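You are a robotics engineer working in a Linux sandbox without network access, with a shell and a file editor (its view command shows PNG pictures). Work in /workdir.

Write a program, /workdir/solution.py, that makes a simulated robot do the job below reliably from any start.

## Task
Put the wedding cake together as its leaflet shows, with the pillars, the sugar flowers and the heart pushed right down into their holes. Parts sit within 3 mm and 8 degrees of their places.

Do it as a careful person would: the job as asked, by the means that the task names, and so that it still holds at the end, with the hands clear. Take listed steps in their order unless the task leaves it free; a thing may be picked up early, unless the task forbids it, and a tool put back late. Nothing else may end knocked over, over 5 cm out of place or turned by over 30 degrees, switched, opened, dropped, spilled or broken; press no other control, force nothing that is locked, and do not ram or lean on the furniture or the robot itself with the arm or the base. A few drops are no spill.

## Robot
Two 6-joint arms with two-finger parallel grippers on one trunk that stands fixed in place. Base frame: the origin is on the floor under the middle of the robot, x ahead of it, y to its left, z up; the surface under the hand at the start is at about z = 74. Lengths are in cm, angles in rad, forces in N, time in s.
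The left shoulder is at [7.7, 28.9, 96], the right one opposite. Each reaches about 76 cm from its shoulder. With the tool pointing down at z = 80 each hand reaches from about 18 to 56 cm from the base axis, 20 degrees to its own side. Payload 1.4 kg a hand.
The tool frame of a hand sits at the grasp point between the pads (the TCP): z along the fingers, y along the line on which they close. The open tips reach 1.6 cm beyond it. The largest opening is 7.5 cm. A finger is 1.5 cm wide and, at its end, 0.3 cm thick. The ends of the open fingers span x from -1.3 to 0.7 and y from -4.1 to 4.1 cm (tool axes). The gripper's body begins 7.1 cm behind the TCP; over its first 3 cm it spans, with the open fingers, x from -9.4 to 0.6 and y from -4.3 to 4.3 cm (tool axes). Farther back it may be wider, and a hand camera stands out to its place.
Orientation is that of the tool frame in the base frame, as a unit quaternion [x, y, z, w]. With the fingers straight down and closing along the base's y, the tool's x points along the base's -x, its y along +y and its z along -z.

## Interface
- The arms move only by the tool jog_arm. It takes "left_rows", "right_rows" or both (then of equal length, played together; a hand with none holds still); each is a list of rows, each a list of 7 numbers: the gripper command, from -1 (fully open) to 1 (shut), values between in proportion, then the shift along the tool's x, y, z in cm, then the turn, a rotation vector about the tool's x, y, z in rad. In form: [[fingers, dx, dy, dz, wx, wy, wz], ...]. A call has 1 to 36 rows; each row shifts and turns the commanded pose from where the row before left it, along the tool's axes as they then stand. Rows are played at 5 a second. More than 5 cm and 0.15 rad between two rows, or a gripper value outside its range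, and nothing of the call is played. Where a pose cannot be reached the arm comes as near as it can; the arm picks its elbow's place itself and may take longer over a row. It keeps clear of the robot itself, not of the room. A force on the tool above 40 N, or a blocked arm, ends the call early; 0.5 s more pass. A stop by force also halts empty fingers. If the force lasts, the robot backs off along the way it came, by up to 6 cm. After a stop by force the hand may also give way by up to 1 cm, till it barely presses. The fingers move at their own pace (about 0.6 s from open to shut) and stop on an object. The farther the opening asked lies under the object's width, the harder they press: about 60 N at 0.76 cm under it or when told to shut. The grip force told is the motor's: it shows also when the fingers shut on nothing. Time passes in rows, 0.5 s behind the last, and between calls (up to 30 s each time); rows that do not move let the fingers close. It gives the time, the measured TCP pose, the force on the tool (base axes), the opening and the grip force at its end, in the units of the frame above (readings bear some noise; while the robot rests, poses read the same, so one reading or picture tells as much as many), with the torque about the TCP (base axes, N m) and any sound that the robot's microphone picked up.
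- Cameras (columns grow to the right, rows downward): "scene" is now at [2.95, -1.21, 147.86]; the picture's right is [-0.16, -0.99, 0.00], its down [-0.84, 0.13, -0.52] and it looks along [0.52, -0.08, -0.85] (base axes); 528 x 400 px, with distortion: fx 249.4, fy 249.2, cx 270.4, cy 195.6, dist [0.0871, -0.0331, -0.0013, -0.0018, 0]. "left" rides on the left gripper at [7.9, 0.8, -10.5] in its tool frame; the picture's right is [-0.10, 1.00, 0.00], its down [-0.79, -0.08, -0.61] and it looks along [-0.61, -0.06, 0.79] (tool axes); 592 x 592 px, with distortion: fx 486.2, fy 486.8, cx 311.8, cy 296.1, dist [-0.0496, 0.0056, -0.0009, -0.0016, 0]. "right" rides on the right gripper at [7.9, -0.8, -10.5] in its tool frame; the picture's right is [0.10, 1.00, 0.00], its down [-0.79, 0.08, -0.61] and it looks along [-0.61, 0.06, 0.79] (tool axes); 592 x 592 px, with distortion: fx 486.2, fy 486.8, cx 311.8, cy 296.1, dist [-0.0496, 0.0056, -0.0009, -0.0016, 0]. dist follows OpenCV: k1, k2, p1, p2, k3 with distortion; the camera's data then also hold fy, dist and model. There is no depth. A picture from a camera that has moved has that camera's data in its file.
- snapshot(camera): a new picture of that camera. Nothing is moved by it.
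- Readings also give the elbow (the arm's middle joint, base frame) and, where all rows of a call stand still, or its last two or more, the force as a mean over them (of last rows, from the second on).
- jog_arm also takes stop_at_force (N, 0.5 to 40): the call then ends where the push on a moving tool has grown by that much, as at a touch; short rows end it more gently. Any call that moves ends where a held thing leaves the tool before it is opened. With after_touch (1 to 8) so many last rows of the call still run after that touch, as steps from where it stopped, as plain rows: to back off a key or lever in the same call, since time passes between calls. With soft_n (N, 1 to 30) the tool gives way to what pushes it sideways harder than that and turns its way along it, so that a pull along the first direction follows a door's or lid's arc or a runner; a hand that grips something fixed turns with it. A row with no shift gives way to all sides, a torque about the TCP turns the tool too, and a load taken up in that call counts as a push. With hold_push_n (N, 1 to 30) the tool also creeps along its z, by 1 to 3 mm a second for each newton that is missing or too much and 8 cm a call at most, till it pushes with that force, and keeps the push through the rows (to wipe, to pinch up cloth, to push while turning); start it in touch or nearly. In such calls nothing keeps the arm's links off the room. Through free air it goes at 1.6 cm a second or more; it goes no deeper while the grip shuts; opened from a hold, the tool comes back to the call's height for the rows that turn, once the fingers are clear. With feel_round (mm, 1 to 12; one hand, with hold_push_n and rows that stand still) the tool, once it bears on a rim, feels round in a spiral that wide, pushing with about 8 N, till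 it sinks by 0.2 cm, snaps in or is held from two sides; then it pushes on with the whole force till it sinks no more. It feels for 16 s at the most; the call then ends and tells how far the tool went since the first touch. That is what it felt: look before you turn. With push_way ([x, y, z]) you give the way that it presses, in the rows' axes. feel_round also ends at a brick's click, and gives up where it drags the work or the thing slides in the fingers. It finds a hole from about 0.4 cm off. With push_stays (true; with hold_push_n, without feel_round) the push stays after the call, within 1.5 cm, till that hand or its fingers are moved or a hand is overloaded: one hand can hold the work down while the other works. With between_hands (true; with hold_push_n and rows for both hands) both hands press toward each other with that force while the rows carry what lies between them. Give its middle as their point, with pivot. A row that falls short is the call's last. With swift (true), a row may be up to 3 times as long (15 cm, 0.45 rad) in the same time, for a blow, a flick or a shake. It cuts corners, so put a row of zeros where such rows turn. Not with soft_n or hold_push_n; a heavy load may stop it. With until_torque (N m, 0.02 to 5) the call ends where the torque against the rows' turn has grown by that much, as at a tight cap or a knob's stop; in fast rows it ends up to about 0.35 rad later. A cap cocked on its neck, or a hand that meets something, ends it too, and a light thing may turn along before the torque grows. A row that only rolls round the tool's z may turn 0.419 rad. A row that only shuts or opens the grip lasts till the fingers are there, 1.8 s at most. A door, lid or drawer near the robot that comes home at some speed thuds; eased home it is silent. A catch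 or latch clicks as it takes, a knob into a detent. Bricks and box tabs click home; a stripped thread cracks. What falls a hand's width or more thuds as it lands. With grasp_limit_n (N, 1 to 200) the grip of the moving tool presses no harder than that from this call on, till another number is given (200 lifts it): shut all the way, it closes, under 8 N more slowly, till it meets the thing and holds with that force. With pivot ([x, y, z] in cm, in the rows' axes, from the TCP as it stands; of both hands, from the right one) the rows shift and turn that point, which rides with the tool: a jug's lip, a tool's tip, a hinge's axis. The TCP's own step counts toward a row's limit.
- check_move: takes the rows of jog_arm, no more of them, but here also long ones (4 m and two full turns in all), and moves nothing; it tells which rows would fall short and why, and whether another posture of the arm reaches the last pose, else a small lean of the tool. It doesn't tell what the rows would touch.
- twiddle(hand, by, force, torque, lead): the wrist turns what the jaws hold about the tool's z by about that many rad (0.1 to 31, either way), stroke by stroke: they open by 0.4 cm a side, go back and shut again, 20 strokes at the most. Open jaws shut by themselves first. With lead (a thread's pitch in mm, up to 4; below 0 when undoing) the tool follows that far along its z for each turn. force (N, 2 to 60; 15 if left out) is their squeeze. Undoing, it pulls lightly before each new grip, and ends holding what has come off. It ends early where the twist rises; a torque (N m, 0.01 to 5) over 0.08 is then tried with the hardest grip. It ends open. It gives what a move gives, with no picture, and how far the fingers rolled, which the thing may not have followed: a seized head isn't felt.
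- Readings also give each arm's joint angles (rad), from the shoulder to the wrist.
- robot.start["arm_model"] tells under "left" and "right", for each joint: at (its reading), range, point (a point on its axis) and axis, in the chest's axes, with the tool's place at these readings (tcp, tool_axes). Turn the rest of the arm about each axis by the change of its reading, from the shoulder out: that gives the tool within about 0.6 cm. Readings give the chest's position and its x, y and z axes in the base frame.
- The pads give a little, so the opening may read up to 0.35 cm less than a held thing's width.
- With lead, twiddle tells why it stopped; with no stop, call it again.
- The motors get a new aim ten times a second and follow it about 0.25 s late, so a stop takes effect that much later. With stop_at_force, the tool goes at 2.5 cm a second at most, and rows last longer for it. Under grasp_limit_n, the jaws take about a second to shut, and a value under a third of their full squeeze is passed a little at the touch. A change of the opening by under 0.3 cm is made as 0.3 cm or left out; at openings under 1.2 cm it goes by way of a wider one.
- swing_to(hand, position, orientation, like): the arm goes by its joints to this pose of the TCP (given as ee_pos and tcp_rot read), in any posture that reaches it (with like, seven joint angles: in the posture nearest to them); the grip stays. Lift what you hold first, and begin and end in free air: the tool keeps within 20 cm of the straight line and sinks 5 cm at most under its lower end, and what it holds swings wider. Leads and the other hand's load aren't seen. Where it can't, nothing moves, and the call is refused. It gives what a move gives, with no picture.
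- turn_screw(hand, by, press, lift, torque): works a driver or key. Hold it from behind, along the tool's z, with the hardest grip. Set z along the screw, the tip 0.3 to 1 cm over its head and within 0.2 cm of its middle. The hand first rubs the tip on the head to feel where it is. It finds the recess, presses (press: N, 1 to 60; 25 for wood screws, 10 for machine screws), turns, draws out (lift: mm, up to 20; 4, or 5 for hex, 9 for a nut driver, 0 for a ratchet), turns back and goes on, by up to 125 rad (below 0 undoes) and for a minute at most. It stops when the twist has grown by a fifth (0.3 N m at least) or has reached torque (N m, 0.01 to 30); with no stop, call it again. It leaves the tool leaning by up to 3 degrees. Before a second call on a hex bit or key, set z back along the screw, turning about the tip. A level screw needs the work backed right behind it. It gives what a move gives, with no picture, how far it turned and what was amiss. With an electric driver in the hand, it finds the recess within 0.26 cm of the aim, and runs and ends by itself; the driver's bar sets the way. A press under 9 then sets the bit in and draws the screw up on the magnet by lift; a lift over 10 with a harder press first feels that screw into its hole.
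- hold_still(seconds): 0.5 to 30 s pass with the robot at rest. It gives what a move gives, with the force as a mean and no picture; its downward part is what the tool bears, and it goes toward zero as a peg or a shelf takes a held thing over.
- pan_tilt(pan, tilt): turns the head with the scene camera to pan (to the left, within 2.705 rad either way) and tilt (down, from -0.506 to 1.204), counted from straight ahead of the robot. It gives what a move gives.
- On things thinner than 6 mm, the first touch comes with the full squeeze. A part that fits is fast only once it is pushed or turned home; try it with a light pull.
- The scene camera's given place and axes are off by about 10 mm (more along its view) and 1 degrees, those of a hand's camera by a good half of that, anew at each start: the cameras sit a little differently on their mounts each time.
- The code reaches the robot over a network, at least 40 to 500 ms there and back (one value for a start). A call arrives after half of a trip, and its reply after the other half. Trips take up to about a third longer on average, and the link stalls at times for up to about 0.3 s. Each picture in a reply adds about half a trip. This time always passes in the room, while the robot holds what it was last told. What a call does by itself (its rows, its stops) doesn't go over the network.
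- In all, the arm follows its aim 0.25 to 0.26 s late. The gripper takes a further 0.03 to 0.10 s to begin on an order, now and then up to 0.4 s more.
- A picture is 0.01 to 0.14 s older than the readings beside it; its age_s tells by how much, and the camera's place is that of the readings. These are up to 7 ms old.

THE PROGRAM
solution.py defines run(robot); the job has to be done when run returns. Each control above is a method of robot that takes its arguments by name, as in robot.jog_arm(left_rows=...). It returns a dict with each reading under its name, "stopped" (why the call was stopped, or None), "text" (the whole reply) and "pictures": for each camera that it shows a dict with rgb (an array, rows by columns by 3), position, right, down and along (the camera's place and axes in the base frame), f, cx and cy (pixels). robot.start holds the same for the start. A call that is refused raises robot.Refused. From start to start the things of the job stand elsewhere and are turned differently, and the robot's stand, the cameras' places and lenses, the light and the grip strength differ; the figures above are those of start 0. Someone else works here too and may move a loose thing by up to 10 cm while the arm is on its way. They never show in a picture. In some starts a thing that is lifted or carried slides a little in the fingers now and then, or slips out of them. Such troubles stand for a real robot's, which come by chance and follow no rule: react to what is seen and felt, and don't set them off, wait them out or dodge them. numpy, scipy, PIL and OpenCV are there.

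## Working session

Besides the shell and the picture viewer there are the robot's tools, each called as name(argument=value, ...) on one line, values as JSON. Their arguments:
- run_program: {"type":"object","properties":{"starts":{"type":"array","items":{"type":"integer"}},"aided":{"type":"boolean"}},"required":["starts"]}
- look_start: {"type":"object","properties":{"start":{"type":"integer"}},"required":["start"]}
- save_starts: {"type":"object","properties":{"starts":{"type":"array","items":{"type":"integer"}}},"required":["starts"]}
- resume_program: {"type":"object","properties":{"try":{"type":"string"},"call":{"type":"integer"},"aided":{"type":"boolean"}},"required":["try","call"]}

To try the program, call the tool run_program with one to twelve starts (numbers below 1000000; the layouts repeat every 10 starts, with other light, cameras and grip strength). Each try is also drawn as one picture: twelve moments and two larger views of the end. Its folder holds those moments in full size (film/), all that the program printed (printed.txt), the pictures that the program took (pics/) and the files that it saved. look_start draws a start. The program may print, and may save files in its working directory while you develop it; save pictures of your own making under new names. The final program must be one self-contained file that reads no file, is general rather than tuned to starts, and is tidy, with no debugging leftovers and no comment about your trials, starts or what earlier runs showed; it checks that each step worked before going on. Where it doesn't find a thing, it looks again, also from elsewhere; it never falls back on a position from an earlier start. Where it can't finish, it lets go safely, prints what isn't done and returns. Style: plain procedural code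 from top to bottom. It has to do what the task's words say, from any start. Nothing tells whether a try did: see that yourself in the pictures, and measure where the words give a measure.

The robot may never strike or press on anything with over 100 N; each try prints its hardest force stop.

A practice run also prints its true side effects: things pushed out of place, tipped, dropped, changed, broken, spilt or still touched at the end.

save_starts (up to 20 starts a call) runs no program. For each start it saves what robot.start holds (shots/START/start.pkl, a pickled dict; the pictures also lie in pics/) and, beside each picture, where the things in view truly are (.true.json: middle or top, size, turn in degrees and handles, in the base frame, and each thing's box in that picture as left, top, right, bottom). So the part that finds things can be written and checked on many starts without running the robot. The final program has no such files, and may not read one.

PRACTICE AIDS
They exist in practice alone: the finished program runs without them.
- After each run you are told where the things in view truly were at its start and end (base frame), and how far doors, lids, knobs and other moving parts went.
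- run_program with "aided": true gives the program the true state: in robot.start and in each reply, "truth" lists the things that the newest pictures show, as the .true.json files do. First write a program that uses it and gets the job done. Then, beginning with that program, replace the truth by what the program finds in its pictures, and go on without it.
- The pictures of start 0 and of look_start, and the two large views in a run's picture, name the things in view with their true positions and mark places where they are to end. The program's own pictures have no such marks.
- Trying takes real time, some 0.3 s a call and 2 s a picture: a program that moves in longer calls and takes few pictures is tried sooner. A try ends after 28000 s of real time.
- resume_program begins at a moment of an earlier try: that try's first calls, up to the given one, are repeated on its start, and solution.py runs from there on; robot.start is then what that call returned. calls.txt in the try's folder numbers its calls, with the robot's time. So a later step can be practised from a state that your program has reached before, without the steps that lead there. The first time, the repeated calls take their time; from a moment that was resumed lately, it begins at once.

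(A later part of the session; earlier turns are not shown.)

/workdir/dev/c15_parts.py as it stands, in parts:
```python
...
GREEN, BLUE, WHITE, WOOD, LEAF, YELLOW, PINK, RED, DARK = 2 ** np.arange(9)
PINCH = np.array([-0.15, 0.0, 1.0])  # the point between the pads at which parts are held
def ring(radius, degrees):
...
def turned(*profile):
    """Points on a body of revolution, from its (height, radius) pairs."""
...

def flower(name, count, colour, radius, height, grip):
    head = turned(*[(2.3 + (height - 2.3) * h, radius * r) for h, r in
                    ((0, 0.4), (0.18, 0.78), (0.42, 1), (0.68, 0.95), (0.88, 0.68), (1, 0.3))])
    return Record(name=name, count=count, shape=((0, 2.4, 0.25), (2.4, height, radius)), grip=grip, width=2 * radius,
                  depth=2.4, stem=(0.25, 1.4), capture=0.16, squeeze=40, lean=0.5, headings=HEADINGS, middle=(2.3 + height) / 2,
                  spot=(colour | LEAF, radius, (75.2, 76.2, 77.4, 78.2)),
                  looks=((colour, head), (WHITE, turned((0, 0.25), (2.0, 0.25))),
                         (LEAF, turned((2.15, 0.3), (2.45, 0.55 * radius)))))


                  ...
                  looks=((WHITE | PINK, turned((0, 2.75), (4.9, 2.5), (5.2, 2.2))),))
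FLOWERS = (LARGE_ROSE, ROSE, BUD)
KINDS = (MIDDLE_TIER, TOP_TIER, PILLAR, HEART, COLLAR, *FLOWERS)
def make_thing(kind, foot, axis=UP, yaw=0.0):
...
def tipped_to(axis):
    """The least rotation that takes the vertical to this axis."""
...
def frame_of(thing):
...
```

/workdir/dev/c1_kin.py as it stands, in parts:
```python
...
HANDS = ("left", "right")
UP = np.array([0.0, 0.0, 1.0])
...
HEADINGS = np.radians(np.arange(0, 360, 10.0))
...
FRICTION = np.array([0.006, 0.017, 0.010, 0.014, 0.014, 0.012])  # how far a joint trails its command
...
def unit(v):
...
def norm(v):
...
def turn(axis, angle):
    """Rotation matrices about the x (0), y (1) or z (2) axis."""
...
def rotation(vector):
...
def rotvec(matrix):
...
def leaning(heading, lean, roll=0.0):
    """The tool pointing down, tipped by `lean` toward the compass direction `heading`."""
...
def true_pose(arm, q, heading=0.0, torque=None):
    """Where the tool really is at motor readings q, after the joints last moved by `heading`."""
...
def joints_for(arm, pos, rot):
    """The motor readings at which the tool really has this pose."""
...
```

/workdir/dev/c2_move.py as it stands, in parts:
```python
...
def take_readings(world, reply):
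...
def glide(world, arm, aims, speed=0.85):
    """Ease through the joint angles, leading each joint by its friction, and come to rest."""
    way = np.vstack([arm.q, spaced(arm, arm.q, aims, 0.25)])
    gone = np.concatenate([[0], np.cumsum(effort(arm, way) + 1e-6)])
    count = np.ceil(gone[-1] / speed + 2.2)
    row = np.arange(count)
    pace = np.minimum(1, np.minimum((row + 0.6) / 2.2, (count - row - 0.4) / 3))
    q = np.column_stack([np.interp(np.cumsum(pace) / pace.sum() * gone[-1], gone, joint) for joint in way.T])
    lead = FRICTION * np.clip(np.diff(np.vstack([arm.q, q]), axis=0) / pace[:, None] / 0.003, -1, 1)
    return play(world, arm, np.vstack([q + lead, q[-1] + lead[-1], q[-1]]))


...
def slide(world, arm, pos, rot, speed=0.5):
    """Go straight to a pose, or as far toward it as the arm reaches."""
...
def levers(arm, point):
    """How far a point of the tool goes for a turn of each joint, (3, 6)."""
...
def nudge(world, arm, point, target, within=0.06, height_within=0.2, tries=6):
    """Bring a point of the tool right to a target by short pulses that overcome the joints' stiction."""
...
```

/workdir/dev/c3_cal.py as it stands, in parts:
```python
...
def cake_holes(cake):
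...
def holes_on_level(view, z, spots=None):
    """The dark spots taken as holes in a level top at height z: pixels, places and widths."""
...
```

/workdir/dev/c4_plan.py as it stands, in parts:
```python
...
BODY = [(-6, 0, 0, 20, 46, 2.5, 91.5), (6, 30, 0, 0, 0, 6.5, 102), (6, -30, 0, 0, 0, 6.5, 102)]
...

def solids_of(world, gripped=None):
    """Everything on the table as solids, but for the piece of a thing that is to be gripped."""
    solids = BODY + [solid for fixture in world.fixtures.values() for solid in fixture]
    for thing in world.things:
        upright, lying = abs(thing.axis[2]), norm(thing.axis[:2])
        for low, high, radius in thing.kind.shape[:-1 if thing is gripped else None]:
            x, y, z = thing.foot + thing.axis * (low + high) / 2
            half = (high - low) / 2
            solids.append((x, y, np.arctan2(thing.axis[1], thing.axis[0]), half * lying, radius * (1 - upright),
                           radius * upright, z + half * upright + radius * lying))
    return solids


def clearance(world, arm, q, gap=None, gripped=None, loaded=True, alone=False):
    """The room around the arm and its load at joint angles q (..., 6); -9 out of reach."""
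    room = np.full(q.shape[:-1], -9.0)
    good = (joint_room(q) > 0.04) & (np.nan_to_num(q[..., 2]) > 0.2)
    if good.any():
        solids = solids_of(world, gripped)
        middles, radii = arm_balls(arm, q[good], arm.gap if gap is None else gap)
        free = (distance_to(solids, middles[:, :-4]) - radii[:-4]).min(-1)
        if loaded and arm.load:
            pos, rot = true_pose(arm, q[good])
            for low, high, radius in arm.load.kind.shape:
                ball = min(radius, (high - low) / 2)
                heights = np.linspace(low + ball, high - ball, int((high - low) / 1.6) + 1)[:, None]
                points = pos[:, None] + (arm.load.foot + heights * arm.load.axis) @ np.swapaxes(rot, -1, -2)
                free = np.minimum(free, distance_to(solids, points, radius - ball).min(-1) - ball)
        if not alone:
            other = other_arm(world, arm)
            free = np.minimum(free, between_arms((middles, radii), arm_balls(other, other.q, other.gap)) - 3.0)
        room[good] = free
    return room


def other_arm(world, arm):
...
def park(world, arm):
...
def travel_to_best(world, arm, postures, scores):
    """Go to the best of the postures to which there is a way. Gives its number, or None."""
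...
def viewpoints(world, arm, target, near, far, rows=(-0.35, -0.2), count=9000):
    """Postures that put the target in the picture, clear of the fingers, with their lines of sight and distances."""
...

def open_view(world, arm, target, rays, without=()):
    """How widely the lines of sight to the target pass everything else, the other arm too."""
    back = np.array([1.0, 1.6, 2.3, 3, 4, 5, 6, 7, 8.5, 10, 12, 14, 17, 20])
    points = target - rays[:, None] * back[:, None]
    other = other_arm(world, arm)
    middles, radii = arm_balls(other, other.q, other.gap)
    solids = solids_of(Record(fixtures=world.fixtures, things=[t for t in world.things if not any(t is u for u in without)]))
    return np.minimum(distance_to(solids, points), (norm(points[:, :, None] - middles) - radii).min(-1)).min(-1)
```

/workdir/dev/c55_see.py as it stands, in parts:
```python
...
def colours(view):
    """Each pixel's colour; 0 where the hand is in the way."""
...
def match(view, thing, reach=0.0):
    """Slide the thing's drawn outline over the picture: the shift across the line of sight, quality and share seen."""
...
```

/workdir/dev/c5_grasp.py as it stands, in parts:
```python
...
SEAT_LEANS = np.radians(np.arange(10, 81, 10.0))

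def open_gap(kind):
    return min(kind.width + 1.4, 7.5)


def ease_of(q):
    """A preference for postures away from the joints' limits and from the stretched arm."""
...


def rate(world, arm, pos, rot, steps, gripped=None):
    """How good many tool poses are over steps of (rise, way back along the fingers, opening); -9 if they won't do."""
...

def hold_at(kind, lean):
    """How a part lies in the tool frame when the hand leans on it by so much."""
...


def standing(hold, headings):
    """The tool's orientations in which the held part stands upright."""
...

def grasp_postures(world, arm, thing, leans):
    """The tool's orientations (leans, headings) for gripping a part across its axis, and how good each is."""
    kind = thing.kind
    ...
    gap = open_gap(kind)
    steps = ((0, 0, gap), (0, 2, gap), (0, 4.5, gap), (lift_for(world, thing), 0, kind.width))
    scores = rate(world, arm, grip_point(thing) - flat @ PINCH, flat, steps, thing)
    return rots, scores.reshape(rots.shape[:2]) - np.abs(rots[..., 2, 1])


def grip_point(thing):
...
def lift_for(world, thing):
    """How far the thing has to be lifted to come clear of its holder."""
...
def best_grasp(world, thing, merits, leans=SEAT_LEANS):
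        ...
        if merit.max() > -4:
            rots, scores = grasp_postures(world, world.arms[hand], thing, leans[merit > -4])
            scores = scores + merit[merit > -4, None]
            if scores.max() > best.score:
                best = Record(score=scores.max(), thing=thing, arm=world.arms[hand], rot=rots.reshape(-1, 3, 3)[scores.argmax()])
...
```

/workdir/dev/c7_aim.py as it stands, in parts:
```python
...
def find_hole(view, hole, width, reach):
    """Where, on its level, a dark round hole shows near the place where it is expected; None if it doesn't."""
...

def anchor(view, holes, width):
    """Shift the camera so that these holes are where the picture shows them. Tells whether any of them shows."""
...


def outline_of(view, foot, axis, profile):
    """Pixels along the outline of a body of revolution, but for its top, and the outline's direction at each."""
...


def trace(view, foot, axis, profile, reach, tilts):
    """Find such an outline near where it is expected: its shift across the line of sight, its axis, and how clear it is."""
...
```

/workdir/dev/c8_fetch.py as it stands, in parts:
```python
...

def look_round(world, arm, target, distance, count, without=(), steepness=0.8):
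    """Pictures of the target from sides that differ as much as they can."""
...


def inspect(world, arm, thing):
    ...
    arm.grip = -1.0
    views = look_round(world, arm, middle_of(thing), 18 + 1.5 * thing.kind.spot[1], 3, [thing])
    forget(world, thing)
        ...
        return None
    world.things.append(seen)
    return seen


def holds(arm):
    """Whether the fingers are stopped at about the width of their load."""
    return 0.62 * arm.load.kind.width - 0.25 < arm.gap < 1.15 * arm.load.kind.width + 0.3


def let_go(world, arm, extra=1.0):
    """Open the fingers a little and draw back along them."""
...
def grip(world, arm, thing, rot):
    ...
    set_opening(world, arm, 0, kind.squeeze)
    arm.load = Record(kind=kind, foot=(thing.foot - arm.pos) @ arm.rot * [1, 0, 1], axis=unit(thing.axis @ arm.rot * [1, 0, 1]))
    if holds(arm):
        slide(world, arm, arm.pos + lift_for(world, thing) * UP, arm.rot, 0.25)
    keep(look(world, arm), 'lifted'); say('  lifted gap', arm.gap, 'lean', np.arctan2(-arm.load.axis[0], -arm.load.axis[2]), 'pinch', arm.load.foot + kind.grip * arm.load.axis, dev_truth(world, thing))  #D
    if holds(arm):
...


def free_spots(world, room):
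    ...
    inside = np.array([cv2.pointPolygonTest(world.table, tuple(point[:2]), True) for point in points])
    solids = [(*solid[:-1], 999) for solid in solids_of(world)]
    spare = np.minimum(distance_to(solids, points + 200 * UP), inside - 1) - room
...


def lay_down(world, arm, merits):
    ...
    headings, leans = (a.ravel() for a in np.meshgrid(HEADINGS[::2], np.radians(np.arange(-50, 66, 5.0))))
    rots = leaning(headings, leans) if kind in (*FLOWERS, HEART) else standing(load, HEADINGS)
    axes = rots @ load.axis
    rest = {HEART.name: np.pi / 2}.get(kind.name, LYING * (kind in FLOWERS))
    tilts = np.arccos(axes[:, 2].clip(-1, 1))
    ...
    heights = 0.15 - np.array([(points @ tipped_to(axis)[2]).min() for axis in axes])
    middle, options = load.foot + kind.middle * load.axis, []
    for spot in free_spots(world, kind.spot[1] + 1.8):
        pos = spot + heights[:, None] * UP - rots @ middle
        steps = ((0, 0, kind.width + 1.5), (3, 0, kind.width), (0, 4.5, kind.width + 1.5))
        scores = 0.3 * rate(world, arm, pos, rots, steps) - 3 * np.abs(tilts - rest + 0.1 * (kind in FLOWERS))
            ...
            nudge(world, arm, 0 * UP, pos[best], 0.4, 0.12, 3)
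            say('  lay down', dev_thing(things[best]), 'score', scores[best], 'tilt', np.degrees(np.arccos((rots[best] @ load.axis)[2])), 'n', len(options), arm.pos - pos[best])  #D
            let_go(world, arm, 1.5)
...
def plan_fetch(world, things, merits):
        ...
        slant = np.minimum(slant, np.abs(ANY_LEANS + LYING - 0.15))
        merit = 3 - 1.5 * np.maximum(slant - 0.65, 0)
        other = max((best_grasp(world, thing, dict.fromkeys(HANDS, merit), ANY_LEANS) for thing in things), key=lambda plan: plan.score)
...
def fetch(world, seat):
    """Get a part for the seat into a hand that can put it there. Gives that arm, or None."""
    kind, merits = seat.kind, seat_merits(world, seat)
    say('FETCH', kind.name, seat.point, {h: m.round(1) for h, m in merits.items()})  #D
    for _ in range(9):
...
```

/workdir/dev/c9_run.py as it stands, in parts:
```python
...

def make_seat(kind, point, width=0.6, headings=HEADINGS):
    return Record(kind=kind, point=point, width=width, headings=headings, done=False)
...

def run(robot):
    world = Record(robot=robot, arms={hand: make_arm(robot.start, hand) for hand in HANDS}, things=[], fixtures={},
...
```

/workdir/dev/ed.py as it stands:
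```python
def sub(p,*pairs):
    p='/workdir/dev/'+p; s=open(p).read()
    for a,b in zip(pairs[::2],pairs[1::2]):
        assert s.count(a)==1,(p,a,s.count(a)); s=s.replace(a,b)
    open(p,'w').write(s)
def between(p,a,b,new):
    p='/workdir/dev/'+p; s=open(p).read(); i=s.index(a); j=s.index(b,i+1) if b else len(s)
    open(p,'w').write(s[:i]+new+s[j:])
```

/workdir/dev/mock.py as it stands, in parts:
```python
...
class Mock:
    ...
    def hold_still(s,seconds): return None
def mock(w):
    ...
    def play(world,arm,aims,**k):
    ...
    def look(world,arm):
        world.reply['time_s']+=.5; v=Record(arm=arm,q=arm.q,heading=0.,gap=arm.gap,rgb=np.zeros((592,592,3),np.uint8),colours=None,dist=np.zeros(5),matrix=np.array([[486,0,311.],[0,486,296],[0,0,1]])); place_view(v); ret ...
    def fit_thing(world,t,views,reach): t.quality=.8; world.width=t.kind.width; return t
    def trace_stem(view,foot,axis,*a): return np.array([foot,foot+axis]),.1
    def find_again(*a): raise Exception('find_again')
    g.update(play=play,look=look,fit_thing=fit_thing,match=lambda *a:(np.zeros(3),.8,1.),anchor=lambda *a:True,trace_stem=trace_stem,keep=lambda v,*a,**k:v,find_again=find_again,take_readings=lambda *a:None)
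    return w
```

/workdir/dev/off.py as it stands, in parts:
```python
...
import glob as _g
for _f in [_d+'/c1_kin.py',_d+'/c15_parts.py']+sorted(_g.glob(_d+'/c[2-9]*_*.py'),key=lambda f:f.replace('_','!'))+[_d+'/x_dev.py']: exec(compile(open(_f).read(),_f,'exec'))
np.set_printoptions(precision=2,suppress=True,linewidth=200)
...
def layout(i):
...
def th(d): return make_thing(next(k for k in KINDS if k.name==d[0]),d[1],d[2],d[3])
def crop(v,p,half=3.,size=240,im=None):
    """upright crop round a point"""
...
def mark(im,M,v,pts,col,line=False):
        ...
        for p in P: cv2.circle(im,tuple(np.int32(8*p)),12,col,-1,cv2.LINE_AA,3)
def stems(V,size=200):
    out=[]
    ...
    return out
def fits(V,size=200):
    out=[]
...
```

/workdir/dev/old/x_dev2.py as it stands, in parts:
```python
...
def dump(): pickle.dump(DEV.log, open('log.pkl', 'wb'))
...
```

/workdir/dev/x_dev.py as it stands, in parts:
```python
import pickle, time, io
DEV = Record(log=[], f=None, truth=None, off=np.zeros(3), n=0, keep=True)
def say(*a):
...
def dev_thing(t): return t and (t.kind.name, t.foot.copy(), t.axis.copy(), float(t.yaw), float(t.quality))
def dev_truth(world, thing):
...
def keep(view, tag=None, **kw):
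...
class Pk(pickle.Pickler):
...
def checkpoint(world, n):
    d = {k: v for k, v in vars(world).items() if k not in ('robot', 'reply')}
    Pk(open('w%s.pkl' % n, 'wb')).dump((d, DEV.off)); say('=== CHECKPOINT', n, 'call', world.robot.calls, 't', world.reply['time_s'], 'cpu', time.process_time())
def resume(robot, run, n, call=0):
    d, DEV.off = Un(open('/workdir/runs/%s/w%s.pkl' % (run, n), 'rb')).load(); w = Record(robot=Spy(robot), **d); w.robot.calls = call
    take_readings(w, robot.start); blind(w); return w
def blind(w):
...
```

```bash
cd /workdir; cp -r dev /tmp/dev_backup_0450; python3 - <<'E'
exec(open('/workdir/dev/ed.py').read())
between('c15_parts.py','def flower(','FLOWERS = ','''STEM = ((0, 0.15), (0.12, 0.25), (1.4, 0.25))
BUD_HOLES = ring(4.5, [60, 300, 180]) + 6.7 * UP


def flower(name, count, colour, radius, height, grip):
    head = turned(*[(2.3 + (height - 2.3) * h, radius * r) for h, r in
                    ((0, 0.4), (0.18, 0.78), (0.42, 1), (0.68, 0.95), (0.88, 0.68), (1, 0.3))])
    return Record(name=name, count=count, shape=((0, 2.4, 0.25), (2.4, height, radius)), grip=grip,
                  widths=(1.3 * radius, 2 * radius), squeeze=40, lean=0.5, headings=HEADINGS, turns=36,
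                  depth=2.4, edge=STEM, holes=None, middle=(2.3 + height) / 2,
                  spot=(colour | LEAF, radius, (75.2, 76.2, 77.4, 78.2)),
                  looks=((colour, head), (WHITE, turned((0, 0.25), (2.0, 0.25))),
                         (LEAF, turned((2.15, 0.3), (2.45, 0.55 * radius)))))


# shape: cylinders (from, to, radius) above the foot, the last of which is gripped, at height `grip`.
# widths: the least and most that it measures there. lean, headings: how the hand best leans on it, from which sides.
# turns: in how many turns about its axis it looks the same. depth: how far it goes into or over its place.
# edge: the profile of its lower end. holes: the places and the width of the holes in its top.
# spot: the colour, radius and levels at which its `middle` is searched. looks: convex pieces and their colours.
LARGE_ROSE = flower("large rose", 1, RED, 2.05, 5.4, 3.9)
ROSE = flower("rose", 6, PINK, 1.35, 4.4, 3.55)
BUD = flower("rosebud", 3, YELLOW, 1.15, 4.1, 3.45)
HEART_EDGE = ((0.3, 2.4), (1.75, 3.85), (2.05, 4.55), (1.75, 5.3), (1.0, 5.55))
HEART = Record(name="heart", count=1, shape=((0, 2.6, 0.3), (2.6, 5.6, 2.1)), grip=4.6,
               widths=(0.7, 4.1), squeeze=30, lean=0.55, headings=HEADINGS[::9], turns=2,
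               depth=1.6, edge=STEM, holes=None, middle=4.2, spot=(YELLOW, 1.2, (74.8, 79.8)),
               looks=((YELLOW, np.array([(x, side * y, z) for y, z in HEART_EDGE for x in (-0.35, 0.35) for side in (-1, 1)])),
                      (YELLOW, turned((1.6, 0.55), (2.5, 0.55)))))
PILLAR = Record(name="pillar", count=3, shape=((0, 12.5, 0.8),), grip=9.0,
                widths=(1.3, 1.6), squeeze=40, lean=0.3, headings=HEADINGS, turns=36,
                depth=7.0, edge=((0, 0.52), (0.6, 0.8), (3.5, 0.8)), holes=(np.array([12.5 * UP]), 1.05),
                middle=8.0, spot=(WHITE, 0.8, (74.8, 82.5)), looks=((WHITE, turned((3.0, 0.8), (12.5, 0.8))),))
COLLAR = Record(name="collar", count=3, shape=((0, 1.6, 1.35),), grip=1.3,
                widths=(2.2, 2.7), squeeze=25, lean=0.4, headings=HEADINGS, turns=36,
                depth=5.5, edge=((0, 1.35), (1.6, 1.35)), holes=None, middle=0.8, spot=(YELLOW, 1.45, (75.0,)),
                looks=((YELLOW, turned((0, 1.35), (1.6, 1.35))), (~YELLOW, turned((0.9, 0.55)))))
MIDDLE_TIER = Record(name="middle tier", count=1,
                     shape=((0, 1.0, 5.0), (1.0, 1.4, 6.9), (1.4, 6.7, 6.1), (6.7, 9.5, 0.6)), grip=7.9,
                     widths=(0.9, 1.2), squeeze=11, lean=0.6, headings=HEADINGS[3::6], turns=3,
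                     depth=1.0, edge=((1.0, 6.9), (1.4, 6.9)), holes=(BUD_HOLES, 0.6),
                     middle=4.0, spot=(WHITE | PINK, 6.8, (78.0,)),
                     looks=((WHITE | PINK, turned((1.0, 6.9), (1.4, 6.9), (6.3, 6.1), (6.7, 5.7))),))
TOP_TIER = Record(name="top tier", count=1, shape=((0, 5.2, 2.6),), grip=3.9,
                  widths=(4.3, 5.0), squeeze=4, lean=0.5, headings=HEADINGS, turns=36,
                  depth=2.8, edge=((0, 2.5), (4.6, 2.5)), holes=(np.array([5.2 * UP]), 0.6),
                  middle=2.6, spot=(WHITE | PINK, 3.0, (76.6,)),
                  looks=((WHITE | PINK, turned((0, 2.75), (4.9, 2.5), (5.2, 2.2))),))
''')
open('/workdir/dev/c15_parts.py','a').write('''

def held(arm):
    """The arm's load, which is known in the tool frame, as a thing in the base frame."""
    frame = arm.rot @ arm.load.frame
    spoke = frame[:, 0] @ tipped_to(frame[:, 2])
    return make_thing(arm.load.kind, arm.pos + arm.rot @ arm.load.foot, frame[:, 2], np.arctan2(spoke[1], spoke[0]))
''')
sub('c4_plan.py','''def solids_of(world, gripped=None):
    """Everything on the table as solids, but for the piece of a thing that is to be gripped."""
    solids = BODY + [solid for fixture in world.fixtures.values() for solid in fixture]
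    for thing in world.things:
''','''def solids_of(world, things, gripped=None):
    """The fixtures and these things as solids, but for the piece of a thing that is to be gripped."""
    solids = BODY + [solid for fixture in world.fixtures.values() for solid in fixture]
    for thing in things:
''','''        solids = solids_of(world, gripped)
''','''        other = other_arm(world, arm)
        solids = solids_of(world, world.things + ([held(other)] if other.load else []), gripped)
''','''            other = other_arm(world, arm)
            free =''','''            free =''','heights * arm.load.axis','heights * arm.load.frame[:, 2]',
'''    solids = solids_of(Record(fixtures=world.fixtures, things=[t for t in world.things if not any(t is u for u in without)]))
''','''    solids = solids_of(world, [thing for thing in world.things if thing is not without])
''','rays, without=()','rays, without=None')
between('c5_grasp.py','def open_gap','def ease_of','''def open_gap(kind):
    return min(kind.widths[1] + 1.4, 7.5)


''')
between('c5_grasp.py','def hold_at','def grasp_postures','''def seat_scores(world, arm, seat, foot, rots):
    """How good these orientations of the tool are for putting a part, held with its foot there, into the seat."""
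    depth, width = seat.travel, seat.kind.widths[1]
    steps = ((-depth, 0, width + 0.6), (-depth / 2, 0, width), (0, 0, width), (2.2, 0, width), (-depth, 3.5, width + 0.6))
    return rate(world, arm, seat.point - rots @ foot, rots, steps)


def seat_merits(world, seat):
    """For each hand, how good each lean on the part and each side to grip it from is for this seat."""
    kind, merits = seat.kind, {hand: [] for hand in HANDS}
    for lean in SEAT_LEANS:
        rots = leaning(world.cake[2] + kind.headings, lean)
        for hand, arm in world.arms.items():
            scores = seat_scores(world, arm, seat, PINCH - kind.grip * rots[0, 2], rots)
            merits[hand].append(np.tile(scores.reshape(kind.turns, -1).max(0), kind.turns) - 0.8 * abs(lean - kind.lean))
    return {hand: np.array(merit) for hand, merit in merits.items()}


''')
sub('c5_grasp.py','0, kind.width))\n    scores = rate(world, arm, grip','0, kind.widths[1]))\n    scores = rate(world, arm, grip',
'''            rots, scores = grasp_postures(world, world.arms[hand], thing, leans[merit > -4])
            scores = scores + merit[merit > -4, None]
''','''            useful = merit.max(1) > -4
            rots, scores = grasp_postures(world, world.arms[hand], thing, leans[useful])
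            scores = scores + merit[useful]
''')
between('c7_aim.py','def anchor(','def outline_of','''def hole_shift(view, holes, width, reach):
    """How far, across the line of sight, these holes are from where the picture shows them; None if none shows."""
    shifts = []
    for hole in holes:
        seen = find_hole(view, hole, width, reach) if view.pos[2] > hole[2] + 2.5 else None
        if seen is not None:
            ray = unit(seen - view.pos)
            shifts.append(hole - seen - ray * ((hole - seen) @ ray))
    if not shifts:
        return None
    typical = min(shifts, key=lambda shift: norm(shifts - shift).sum() + 0.5 * norm(shift))
    return np.mean([shift for shift in shifts if norm(shift - typical) < 0.25], 0)


def tier_turn(tier, views):
    """By how much the middle tier is turned from its supposed yaw, going by the holes in its top; None if none shows."""
    frame, total = frame_of(tier), 0
    seen = []
    for view in views:
        local = Record(**dict(vars(view), pos=(view.pos - tier.foot) @ frame, rot=frame.T @ view.rot))
        _, places, widths = holes_on_level(local, BUD_HOLES[0, 2])
        spokes = places @ [1, 1j, 0]
        seen.append(spokes[(np.abs(np.abs(spokes) - 4.5) < 0.8) & (np.abs(np.log(widths / 0.6)) < 0.5)])
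    rough = np.angle(-np.sum(np.concatenate(seen) ** 3)) / 3
    holes = BUD_HOLES @ [1, 1j, 0] * np.exp(1j * rough)
    for spokes in seen:
        which, hole = np.nonzero(np.abs(spokes[:, None] - holes) < 1.0)
        total += spokes[which] @ holes[hole].conj() - spokes[which].sum() * holes[hole].conj().sum() / (len(hole) + 0.02)
    return rough + np.angle(total) if abs(total) > 0.1 else None


''')
sub('c8_fetch.py','without=(), steepness=0.8','without=None, steepness=0.8','3, [thing])','3, thing)',
'''    world.things.append(seen)
    return seen
''','''    if seen.kind is MIDDLE_TIER:
        seen.yaw = tier_turn(make_thing(MIDDLE_TIER, seen.foot), views)
        say('  yaw', seen.yaw and np.degrees(seen.yaw))  #D
        if seen.yaw is None:
            return None
    world.things.append(seen)
    return seen
''','''    return 0.62 * arm.load.kind.width - 0.25 < arm.gap < 1.15 * arm.load.kind.width + 0.3
''','''    least, most = arm.load.kind.widths
    return least - 0.4 < arm.gap < 1.15 * most + 0.3
''','''    arm.load = Record(kind=kind, foot=(thing.foot - arm.pos) @ arm.rot * [1, 0, 1], axis=unit(thing.axis @ arm.rot * [1, 0, 1]))
    if holds(arm):
        slide(world, arm, arm.pos + lift_for(world, thing) * UP, arm.rot, 0.25)
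''','''    frame = rot.T @ frame_of(thing)
    pinch = (grip_point(thing) - arm.pos) @ arm.rot * [1, 0, 1]
    arm.load = Record(kind=kind, foot=pinch - kind.grip * frame[:, 2], frame=frame)
    if holds(arm):
        if kind is MIDDLE_TIER:
            take_readings(world, world.robot.hold_still(seconds=1))
            arm.weight = 4.0
        top, rot = arm.pos + lift_for(world, thing) * UP, arm.rot
        slide(world, arm, top + 0.5 * UP, rot, 0.25)
        if arm.pos[2] < top[2] - 0.5:
            slide(world, arm, top + 1.5 * UP, rot, 0.25)
''',"np.arctan2(-arm.load.axis[0], -arm.load.axis[2]), 'pinch', arm.load.foot + kind.grip * arm.load.axis, dev_truth(world, thing))","np.arctan2(-frame[0, 2], -frame[2, 2]), 'pinch', pinch, dev_truth(world, held(arm)))",
'for solid in solids_of(world)]','for solid in solids_of(world, world.things)]',
'''    rots = leaning(headings, leans) if kind in (*FLOWERS, HEART) else standing(load, HEADINGS)
    axes = rots @ load.axis
''','''    rots = leaning(headings, leans) if kind in (*FLOWERS, HEART) else turn(2, HEADINGS) @ load.frame.T
    axes, width = rots @ load.frame[:, 2], kind.widths[1]
''','load.foot + kind.middle * load.axis','load.foot + kind.middle * load.frame[:, 2]',
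'((0, 0, kind.width + 1.5), (3, 0, kind.width), (0, 4.5, kind.width + 1.5))','((0, 0, width + 1.5), (3, 0, width), (0, 4.5, width + 1.5))',
'(rots[best] @ load.axis)[2]','(rots[best] @ load.frame)[2, 2]',
'merit = 3 - 1.5 * np.maximum(slant - 0.65, 0)','merit = 3 - 1.5 * np.maximum(slant[:, None] - 0.65, 0)','{h: m.round(1) for','{h: m.max(1).round(1) for')
sub('c2_move.py','''    return play(world, arm, np.vstack([q + lead, q[-1] + lead[-1], q[-1]]))
''','''    done = play(world, arm, np.vstack([q + lead, *[q[-1] + lead[-1]] * (2 if speed < 0.6 else 1), q[-1]]))
    DEV.glides.append((arm.name, speed, count, q[-1], q[-1] - way[0], lead[-1] / FRICTION, q[-1] - arm.q, arm.stiction, bool(arm.load)))  #D
    return done
''')
sub('x_dev.py','n=0, keep=True','n=0, keep=True, glides=[]',"    Pk(open('w%s.pkl'","    pickle.dump(DEV.glides, open('glides.pkl', 'wb'))\n    Pk(open('w%s.pkl'",
"    take_readings(w, robot.start); blind(w); return w","    take_readings(w, robot.start); blind(w); w.seats = seats_of(w); return w")
open('/workdir/dev/c85_seat.py','w').write('''

# ---------------------------------------------------------------- aiming a held part at its seat

HOVER = 1.1
TILTS = np.arange(-0.2, 0.21, 0.025)


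def carried(world, arm, foot, axis):
    """The tool's pose in which its load has this foot and axis, and the yaw of its seat if that matters."""
    thing = held(arm)
    period = 2 * np.pi / thing.kind.turns
    off = (thing.yaw - world.cake[2] + period / 2) % period - period / 2
    rot = tipped_to(axis) @ turn(2, thing.yaw - off * (period > 1)) @ arm.load.frame.T
    return foot - rot @ arm.load.foot, rot


def come_over(world, arm, seat):
    """Bring the held part upright over its seat. Tells whether it got there."""
    load = arm.load
    rots = turn(2, world.cake[2] + np.linspace(0, 2 * np.pi, load.kind.turns, endpoint=False)) @ load.frame.T
    scores = seat_scores(world, arm, seat, load.foot, rots)
    park(world, other_arm(world, arm))
    best = travel_to_best(world, arm, joints_for(arm, seat.point + 2.4 * UP - rots @ load.foot, rots), scores)
    say('  over', best is not None and (scores[best], np.degrees(np.arctan2(*rots[best, 1::-1, 2]))), 't', world.reply['time_s'])  #D
    load.known, world.watching = np.eye(3), False
    return best is not None and holds(arm)


def in_picture(arm, q, points):
    """The share of the points that the arm's camera shows, clear of its fingers, in each of these postures."""
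    pos, rot = true_pose(arm, q)
    local = ((points - pos[:, None]) @ rot - arm.cam_pos) @ arm.cam_rot
    x, y = np.abs(local[..., 0] / local[..., 2]), local[..., 1] / local[..., 2]
    return ((x < 0.52) & (y > -0.55) & ((y < -0.17) | (x < 0.18) & (y < 0.15))).mean(1)


def watch(world, arm, seat):
    """Bring the other hand's camera to where it best adds to what is known of the load's place."""
    watcher, (height, radius) = other_arm(world, arm), seat.kind.edge[-1]
    watcher.grip = -1.0
    target = seat.point + 0.5 * UP
    q, rays, distances = viewpoints(world, watcher, target, 18 + radius, 34 + radius)
    doubt = np.einsum("ni,ij,nj->n", rays, arm.load.known, rays) ** -0.5
    points = np.vstack([seat.marks, seat.point + turned((HOVER, radius), (HOVER + height, radius))])
    scores = 6 * np.minimum(open_view(world, watcher, target, rays), 0.45) - 0.07 * distances + 0.5 * ease_of(q) \\
        - 3 * np.abs(rays[:, 2] + seat.steepness) - np.log(doubt / doubt.min(initial=9)) + 4 * in_picture(watcher, q, points) - 3
    best = travel_to_best(world, watcher, q, scores)
    say('  watch', best is not None and (rays[best], distances[best], scores[best]), 't', world.reply['time_s'])  #D
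    world.watching, world.view_shift = best is not None, None


def blur(load, by):
    """The load's place has become less sure by so much."""
    load.known = np.linalg.inv(np.linalg.inv(load.known) + by ** 2 * np.eye(3))


def doubt_of(load):
    return np.linalg.eigvalsh(np.linalg.inv(load.known)[:2, :2])[1] ** 0.5


def learn(arm, ways, amounts, errors):
    """Take in that the load's foot lies by these amounts farther along these directions than was thought."""
    ways = ways / errors[:, None]
    arm.load.known = arm.load.known + ways.T @ ways
    arm.load.foot = arm.load.foot + np.linalg.solve(arm.load.known, ways.T @ (amounts / errors)) @ arm.rot


def sight(world, arm, eye, seat, reach):
    """Measure the held part against the holes at its seat in one picture."""
    load, view, thing = arm.load, look(world, eye), held(arm)
    if eye is arm and load.kind is MIDDLE_TIER:
        off = tier_turn(thing, [view])
        keep(view, 'yaw', thing=dev_thing(thing)); say('    turn', off and np.degrees(off), 'yaw', np.degrees(thing.yaw + (off or 0)), dev_truth(world, thing))  #D
        load.frame = load.frame @ turn(2, off or 0.0)
        return
    error = hole_shift(view, seat.marks, seat.width, 0.9)
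    if error is not None:
        view.pos = view.pos + error
        if eye is not arm:
            world.view_shift = error
    shift, axis, clarity = trace(view, thing.foot, thing.axis, load.kind.edge, reach, TILTS)
    keep(view, 'sight', guess=dev_thing(thing), fit=(thing.foot + shift, axis), marks=seat.marks, width=seat.width, reach=reach, anchored=error is not None)  #D
    if clarity > 0.08 and (error is not None or reach > 0.9):
        ray = unit(thing.foot - view.pos)
        side = unit(np.cross(axis, ray))
        ways = np.array([side, np.cross(ray, side)])
        learn(arm, ways, ways @ shift, np.array([0.03, 0.05 + 0.03 * load.kind.edge[-1][1]]) + 0.22 * (error is None))
        load.frame = rotation((0.5 if eye is arm else 0.8) * np.cross(thing.axis, axis) @ arm.rot) @ load.frame
    say('    sight', eye.name[0], error, float(clarity), 'moved', shift, 'tip', held(arm).foot - seat.point, 'axis', held(arm).axis)  #D


def measure(world, arm, seat, reach, viewpoints_left):
    """Measure the held part with both hands' cameras, from further viewpoints while it is in doubt."""
    sight(world, arm, arm, seat, reach)
    for moves in range(viewpoints_left + 1):
        if moves or not world.watching:
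            watch(world, arm, seat)
        if world.watching:
            sight(world, arm, other_arm(world, arm), seat, reach)
        if doubt_of(arm.load) < 0.1:
            break


def sinking_way(arm):
    """Where the load's foot goes for each cm that it rises when only the shoulder turns."""
    lever = levers(arm, arm.load.foot)[:, 1]
    return lever / lever[2]


def sink(world, arm, z):
    """Lower the load's foot to this height by the shoulder alone, so that the other joints stay as they are."""
    depth = held(arm).foot[2] - z
    step = -depth / levers(arm, arm.load.foot)[2, 1]
    shares = np.append(np.linspace(0, 1, int(abs(depth) / 0.55) + 3)[1:], 1)
    steps = np.append(step * shares + FRICTION[1] * np.sign(step), step)
    play(world, arm, arm.q + steps[:, None] * np.eye(6)[1])


def aim(world, arm, seat, landing, axis):
    """Hold the part so that it will sink to this place with this axis. Tells whether it is known to be there."""
    load = arm.load
    slide(world, arm, *carried(world, arm, landing + (HOVER + 0.6) * sinking_way(arm), axis), 0.25)
    blur(load, 0.2)
    for step in range(7):
        measure(world, arm, seat, 1.0 if doubt_of(load) > 0.3 else 0.5, 2 if step < 3 else 0)
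        foot = held(arm).foot
        goal = landing + sinking_way(arm) * np.clip(foot[2] - landing[2], HOVER - 0.3, HOVER + 0.3)
        pos, rot = carried(world, arm, goal, axis)
        twist = rotvec(rot @ arm.rot.T)
        say('   aim', step, 'miss', foot - goal, 'twist', twist, 'doubt', doubt_of(load), dev_truth(world, held(arm)))  #D
        if not holds(arm):
            return False
        if step < 3 and norm(twist / [0.06, 0.06, 0.008 * load.kind.turns]) > 1:
            slide(world, arm, pos, rot, 0.25)
            blur(load, 0.12)
        elif norm(foot - goal) < 0.08 + 0.01 * step:
            break
        else:
            nudge(world, arm, load.foot, landing + sinking_way(arm) * HOVER, 0.05, 0.25, 3)
            blur(load, 0.04)
    return doubt_of(load) < 0.3


# ---------------------------------------------------------------- putting a part in its seat

def lower(world, arm, foot):
    slide(world, arm, foot - arm.rot @ arm.load.foot, arm.rot, 0.15)


def enter_stem(world, arm, seat, point):
    """Get a stem or a pillar a little way into its hole. Tells whether it is in."""
    if not aim(world, arm, seat, point, UP):
        return False
    sink(world, arm, point[2] - 0.55)
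    lower(world, arm, point - 1.5 * UP)
    return held(arm).foot[2] < point[2] - 0.7


def enter_collar(world, arm, seat, point):
    """Hook a collar's near edge behind the pillar's top, push it against the pillar and tip it down over it."""
    near = -unit(arm.rot[:, 2] * [1, 1, 0])
    slanted = unit(UP + 0.22 * near)
    if not aim(world, arm, seat, point + 0.25 * near, slanted):
        return False
    sink(world, arm, point[2] - 0.5)
    keep(look(world, other_arm(world, arm)), 'hook'); say('  sunk', held(arm).foot - seat.point, dev_truth(world, make_thing(COLLAR, seat.point)))  #D
    way = ((0.55, 0.5, slanted), (0.5, 0.6, UP), (0.1, 1.0, UP), (0.0, 1.9, UP))
    glide(world, arm, [joints_for(arm, *carried(world, arm, point - push * near - depth * UP, axis))
                       for push, depth, axis in way], 0.1)
    return held(arm).foot[2] < point[2] - 0.9


def push_home(world, arm, seat):
    """Push the part down as far as it goes, or as the fingers can follow it, and let go."""
    bottom = seat.point - seat.travel * UP
    for beyond in (0.5, 1.2, 2.5, 4.5):
        lower(world, arm, bottom - beyond * UP)
        say('  push', held(arm).foot - bottom, arm.force, arm.gap, dev_truth(world, make_thing(seat.kind, bottom)))  #D
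        if held(arm).foot[2] < bottom[2] + 0.25:
            break
    let_go(world, arm)


def sits(world, eye, thing):
    """Whether this hand's camera shows the part in its place."""
    view = look(world, eye)
    view.pos = view.pos + (0 if world.view_shift is None else world.view_shift)
    if thing.kind.holes:
        holes, width = thing.kind.holes
        shift = hole_shift(view, thing.foot + holes @ frame_of(thing).T, width, 1.2)
    else:
        shift, quality, _ = match(view, thing, 1.2)
        say('  quality', quality, _)  #D
        shift = shift if quality > 0.25 else None
    keep(view, 'sits', thing=dev_thing(thing)); say('  SITS', shift, dev_truth(world, thing))  #D
    return shift is not None and norm(shift) < 0.4


def put(world, arm, seat):
    kind = seat.kind
    if not come_over(world, arm, seat):
        return False
    enter = enter_collar if kind is COLLAR else enter_stem
    for attempt in range(8):
        aside = ring(0.11 * attempt ** 0.5 * (attempt > 1), [137.5 * attempt])[0]
        entered = enter(world, arm, seat, seat.point + aside)
        say('  TAP', attempt, held(arm).foot - seat.point, 'IN' if entered else 'out', arm.gap, arm.force, 't', world.reply['time_s'], dev_truth(world, held(arm)))  #D
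        if entered or not holds(arm):
            break
        world.watching = attempt % 2 == 0
    if not entered or not holds(arm):
        return False
    push_home(world, arm, seat)
    thing = make_thing(kind, seat.point - kind.depth * UP, UP, world.cake[2])
    sits(world, other_arm(world, arm), thing)
    thing.seat = seat
    world.things.append(thing)
    return True
''')
between('c9_run.py','def make_seat','def run(','''def make_seat(kind, point, marks=None, width=0.6, steepness=0.45):
    """A place for a part: where its foot goes in, and the holes by which that place is recognised."""
    return Record(kind=kind, point=point, marks=np.array([point]) if marks is None else marks, width=width,
                  steepness=steepness, travel={COLLAR.name: 3.0, TOP_TIER.name: 0.3}.get(kind.name, kind.depth))


def seats_of(world):
    """The places of all parts, in the leaflet's order and from far to near."""
    holes, middle = cake_holes(world.cake), np.array([*world.cake[:2], 0])
    bores = holes[6:9] + 5.5 * UP
    bud_holes = middle + 86.7 * UP + BUD_HOLES @ turn(2, world.cake[2]).T
    return [make_seat(LARGE_ROSE, holes[9]),
            *[make_seat(PILLAR, hole, width=1.7) for hole in holes[6:9]],
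            *[make_seat(COLLAR, bore, width=1.05, steepness=0.4) for bore in bores],
            *[make_seat(ROSE, hole) for hole in holes[[0, 5, 1, 4, 2, 3]]],
            make_seat(MIDDLE_TIER, middle + 87.7 * UP, bores, 1.05, 0.22),
            make_seat(TOP_TIER, middle + 96.2 * UP, bud_holes, steepness=0.35),
            *[make_seat(BUD, hole) for hole in bud_holes],
            make_seat(HEART, middle + 98.6 * UP)]


def place(world, seat):
    arm = fetch(world, seat)
    return arm is not None and put(world, arm, seat)


''')
between('off.py','def stems(','def fits(','''def sights(V,size=200):
    out=[]
    for v in V:
        t=th(v.guess); r=t.kind.edge[-1][1]; im,M=crop(v,t.foot+.2*UP,2.2+1.1*r,size); mark(im,M,v,v.marks,(0,255,0) if v.anchored else (255,0,255))
        P=outline_of(v,*v.fit,t.kind.edge)[0][::3]@M[:,:2].T+M[:,2]
        for p in P: cv2.circle(im,tuple(np.int32(8*p)),5,(255,0,0),-1,cv2.LINE_AA,3)
        cv2.putText(im,'%d%s'%(v.step,v.hand[0]),(2,12),0,.45,(0,0,255)); out.append(im)
    return out
''')
sub('mock.py',"world.width=t.kind.width","world.width=t.kind.widths[1]","    def trace_stem(view,foot,axis,*a): return np.array([foot,foot+axis]),.1\n","    def trace(view,foot,axis,*a): return 0*foot,axis,.2\n","anchor=lambda *a:True,trace_stem=trace_stem","hole_shift=lambda *a:np.zeros(3),tier_turn=lambda t,v:0.,trace=trace")
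E
cat > dev/e32.py <<'E'
def run(robot):
    steps(resume(robot, '035_start32', 4, 294), range(4, 7))
E
./mk dev/e32.py; dev/o <<'E'
exec(open('dev/mock.py').read())
w=mock(layout(2)); w.seats=seats_of(w)
for s in w.seats[:1]+w.seats[4:5]: print(place(w,s))
E
```

```text
FETCH large rose [44.93 -4.73 82.20] left:[-9.30 2.10 2.20 2.00 1.90 1.80 1.60 1.30] right:[1.90 2.10 2.20 2.00 1.90 1.80 1.60 1.10]
  inspect right (large rose [48.99 -22.19 74.01] [.00 .00 1.00] 0.00 0.80) was [48.99 -22.19 77.86] 
  plan 4.37 True right t 17.30
  last look [.00 .00 .00] 0.80 1.00
  last look [.00 .00 .00] 0.80 1.00
  at grip [-.00 -.00 -.00] [.00 .00 .00]
  lifted gap 4.10 lean 0.52 pinch [-.15 .00 1.00] 
  over (2.19 30.18) t 34.00
    sight r [.00 .00 .00] 0.20 moved [.00 -.00 .00] tip [.36 .23 1.70] axis [.00 .00 1.00]
  watch ([.60 -.68 -.42] 25.66 2.10) t 40.90
    sight l [.00 .00 .00] 0.20 moved [.00 -.00 .00] tip [.36 .23 1.70] axis [.00 .00 1.00]
   aim 0 miss [.05 .03 .30] twist [.00 -.00 .00] doubt 0.03 
    sight r [.00 .00 .00] 0.20 moved [.00 -.00 .00] tip [.24 .16 1.11] axis [.01 .01 1.00]
    sight l [.00 .00 .00] 0.20 moved [.00 -.00 .00] tip [.24 .16 1.11] axis [.01 .01 1.00]
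   aim 1 miss [-.02 -.01 .00] twist [.01 -.01 .00] doubt 0.03 
  TAP 0 [-.00 -.00 -1.50] IN 4.10 [.00 .00 .00] t 48.20 
  push [-.00 -.00 -.50] [.00 .00 .00] 4.10 
  quality 0.80 1.00
  SITS [.00 .00 .00] 
True
FETCH collar [49.53 -4.72 87.70] left:[-9.20 -9.00 2.10 1.90 1.80 1.70 1.10 .60] right:[-9.20 2.20 2.10 2.00 1.80 1.70 1.10 .70]
  inspect right (collar [27.80 3.89 74.00] [.00 .00 1.00] 0.00 0.80) was [27.80 3.89 74.80] 
  plan 4.31 True right t 74.00
  last look [.00 .00 .00] 0.80 1.00
  last look [.00 .00 .00] 0.80 1.00
  at grip [-.00 -.00 -.00] [.00 .00 .00]
  lifted gap 2.70 lean 0.35 pinch [-.15 -.00 1.00] 
  over (2.20 30.18) t 90.70
    sight r [.00 .00 .00] 0.20 moved [.00 -.00 .00] tip [-.04 -.02 1.70] axis [-.19 -.11 .98]
  watch ([.34 -.86 -.38] 26.83 2.12) t 99.40
    sight l [.00 .00 .00] 0.20 moved [.00 -.00 .00] tip [-.04 -.02 1.70] axis [-.19 -.11 .98]
   aim 0 miss [.01 .01 .30] twist [.00 -.00 -.00] doubt 0.04 
    sight r [.00 .00 .00] 0.20 moved [.00 -.00 .00] tip [-.09 -.06 1.10] axis [-.18 -.10 .98]
    sight l [.00 .00 .00] 0.20 moved [.00 -.00 .00] tip [-.09 -.06 1.10] axis [-.18 -.10 .98]
   aim 1 miss [-.01 -.01 .00] twist [.01 -.01 .00] doubt 0.03 
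  sunk [-.31 -.20 -.48] 
  TAP 0 [-.00 -.00 -1.90] IN 2.70 [.00 .00 .00] t 111.00 
  push [-.00 -.00 -.50] [.00 .00 .00] 2.70 
  quality 0.80 1.00
  SITS [.00 .00 .00] 
True
```

resume_program(try="035_start32", call=294, aided=true)

```text
start 32: the program ran to its end; ended at 918 s after 194 calls; force stops 0; side effects: cake collar3 is still touched; picture: runs/036_start32/film.png
truly, at the start (base frame, cm): bottom cake tier middle [45.5, -5.0, 78.1], turned -90.0 degrees; middle cake tier middle [54.3, 17.5, 78.7], turned -75.0 degrees; top cake tier middle [39.0, 44.4, 76.6], turned -39.0 degrees; cake pillar middle [44.7, 33.6, 80.7], turned -94.0 degrees; pillar collar middle [28.5, 3.5, 74.8], turned -63.0 degrees; cake pillar middle [50.7, 33.1, 80.7], turned -94.0 degrees; pillar collar middle [27.7, -13.3, 74.8], turned -153.0 degrees; cake pillar middle [56.7, 32.7, 80.7], turned -94.0 degrees; pillar collar middle [37.6, 23.7, 74.8], turned -106.0 degrees; sugar rose middle [28.5, -42.4, 76.2], turned -42.0 degrees; sugar rose middle [51.3, -49.3, 76.2], turned 26.0 degrees; sugar rose middle [29.4, -50.6, 76.1], turned -25.0 degrees; sugar rose middle [26.7, -19.2, 76.2], turned -113.0 degrees; sugar rose middle [43.6, -55.1, 75.3], turned -152.0 degrees; sugar rose middle [43.8, -49.7, 76.2], turned 21.0 degrees; sugar rosebud middle [27.0, -37.7, 76.0], turned 91.0 degrees
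truly, at the end (base frame, cm): bottom cake tier middle [45.5, -5.0, 78.1], turned -90.0 degrees; middle cake tier middle [54.3, 17.5, 78.7], turned -75.0 degrees; cake pillar middle [50.1, -5.1, 81.4], turned -122.0 degrees; pillar collar middle [50.1, -5.1, 83.0], turned -93.0 degrees; cake pillar middle [43.2, -1.0, 81.4], turned -146.0 degrees; pillar collar middle [43.2, -1.1, 83.0], turned -132.0 degrees; cake pillar middle [43.2, -9.1, 81.5], turned -123.0 degrees; pillar collar middle [43.4, -9.7, 88.5], turned -145.0 degrees; sugar rose middle [51.3, -49.3, 76.2], turned 26.0 degrees; sugar rose middle [43.8, -49.7, 76.2], turned 21.0 degrees; sugar rosebud middle [49.7, -30.9, 76.0], turned -165.0 degrees; large sugar rose middle [45.6, -5.0, 82.4], turned 154.0 degrees; heart topper middle [44.5, -35.1, 78.4], turned -90.0 degrees; flower holder middle [39.0, -32.5, 75.6], turned -90.0 degrees; leaflet middle [63.1, -39.5, 87.3], turned -90.0 degrees; pistachio mousse ring middle [85.0, -4.0, 92.1], turned 180.0 degrees
```

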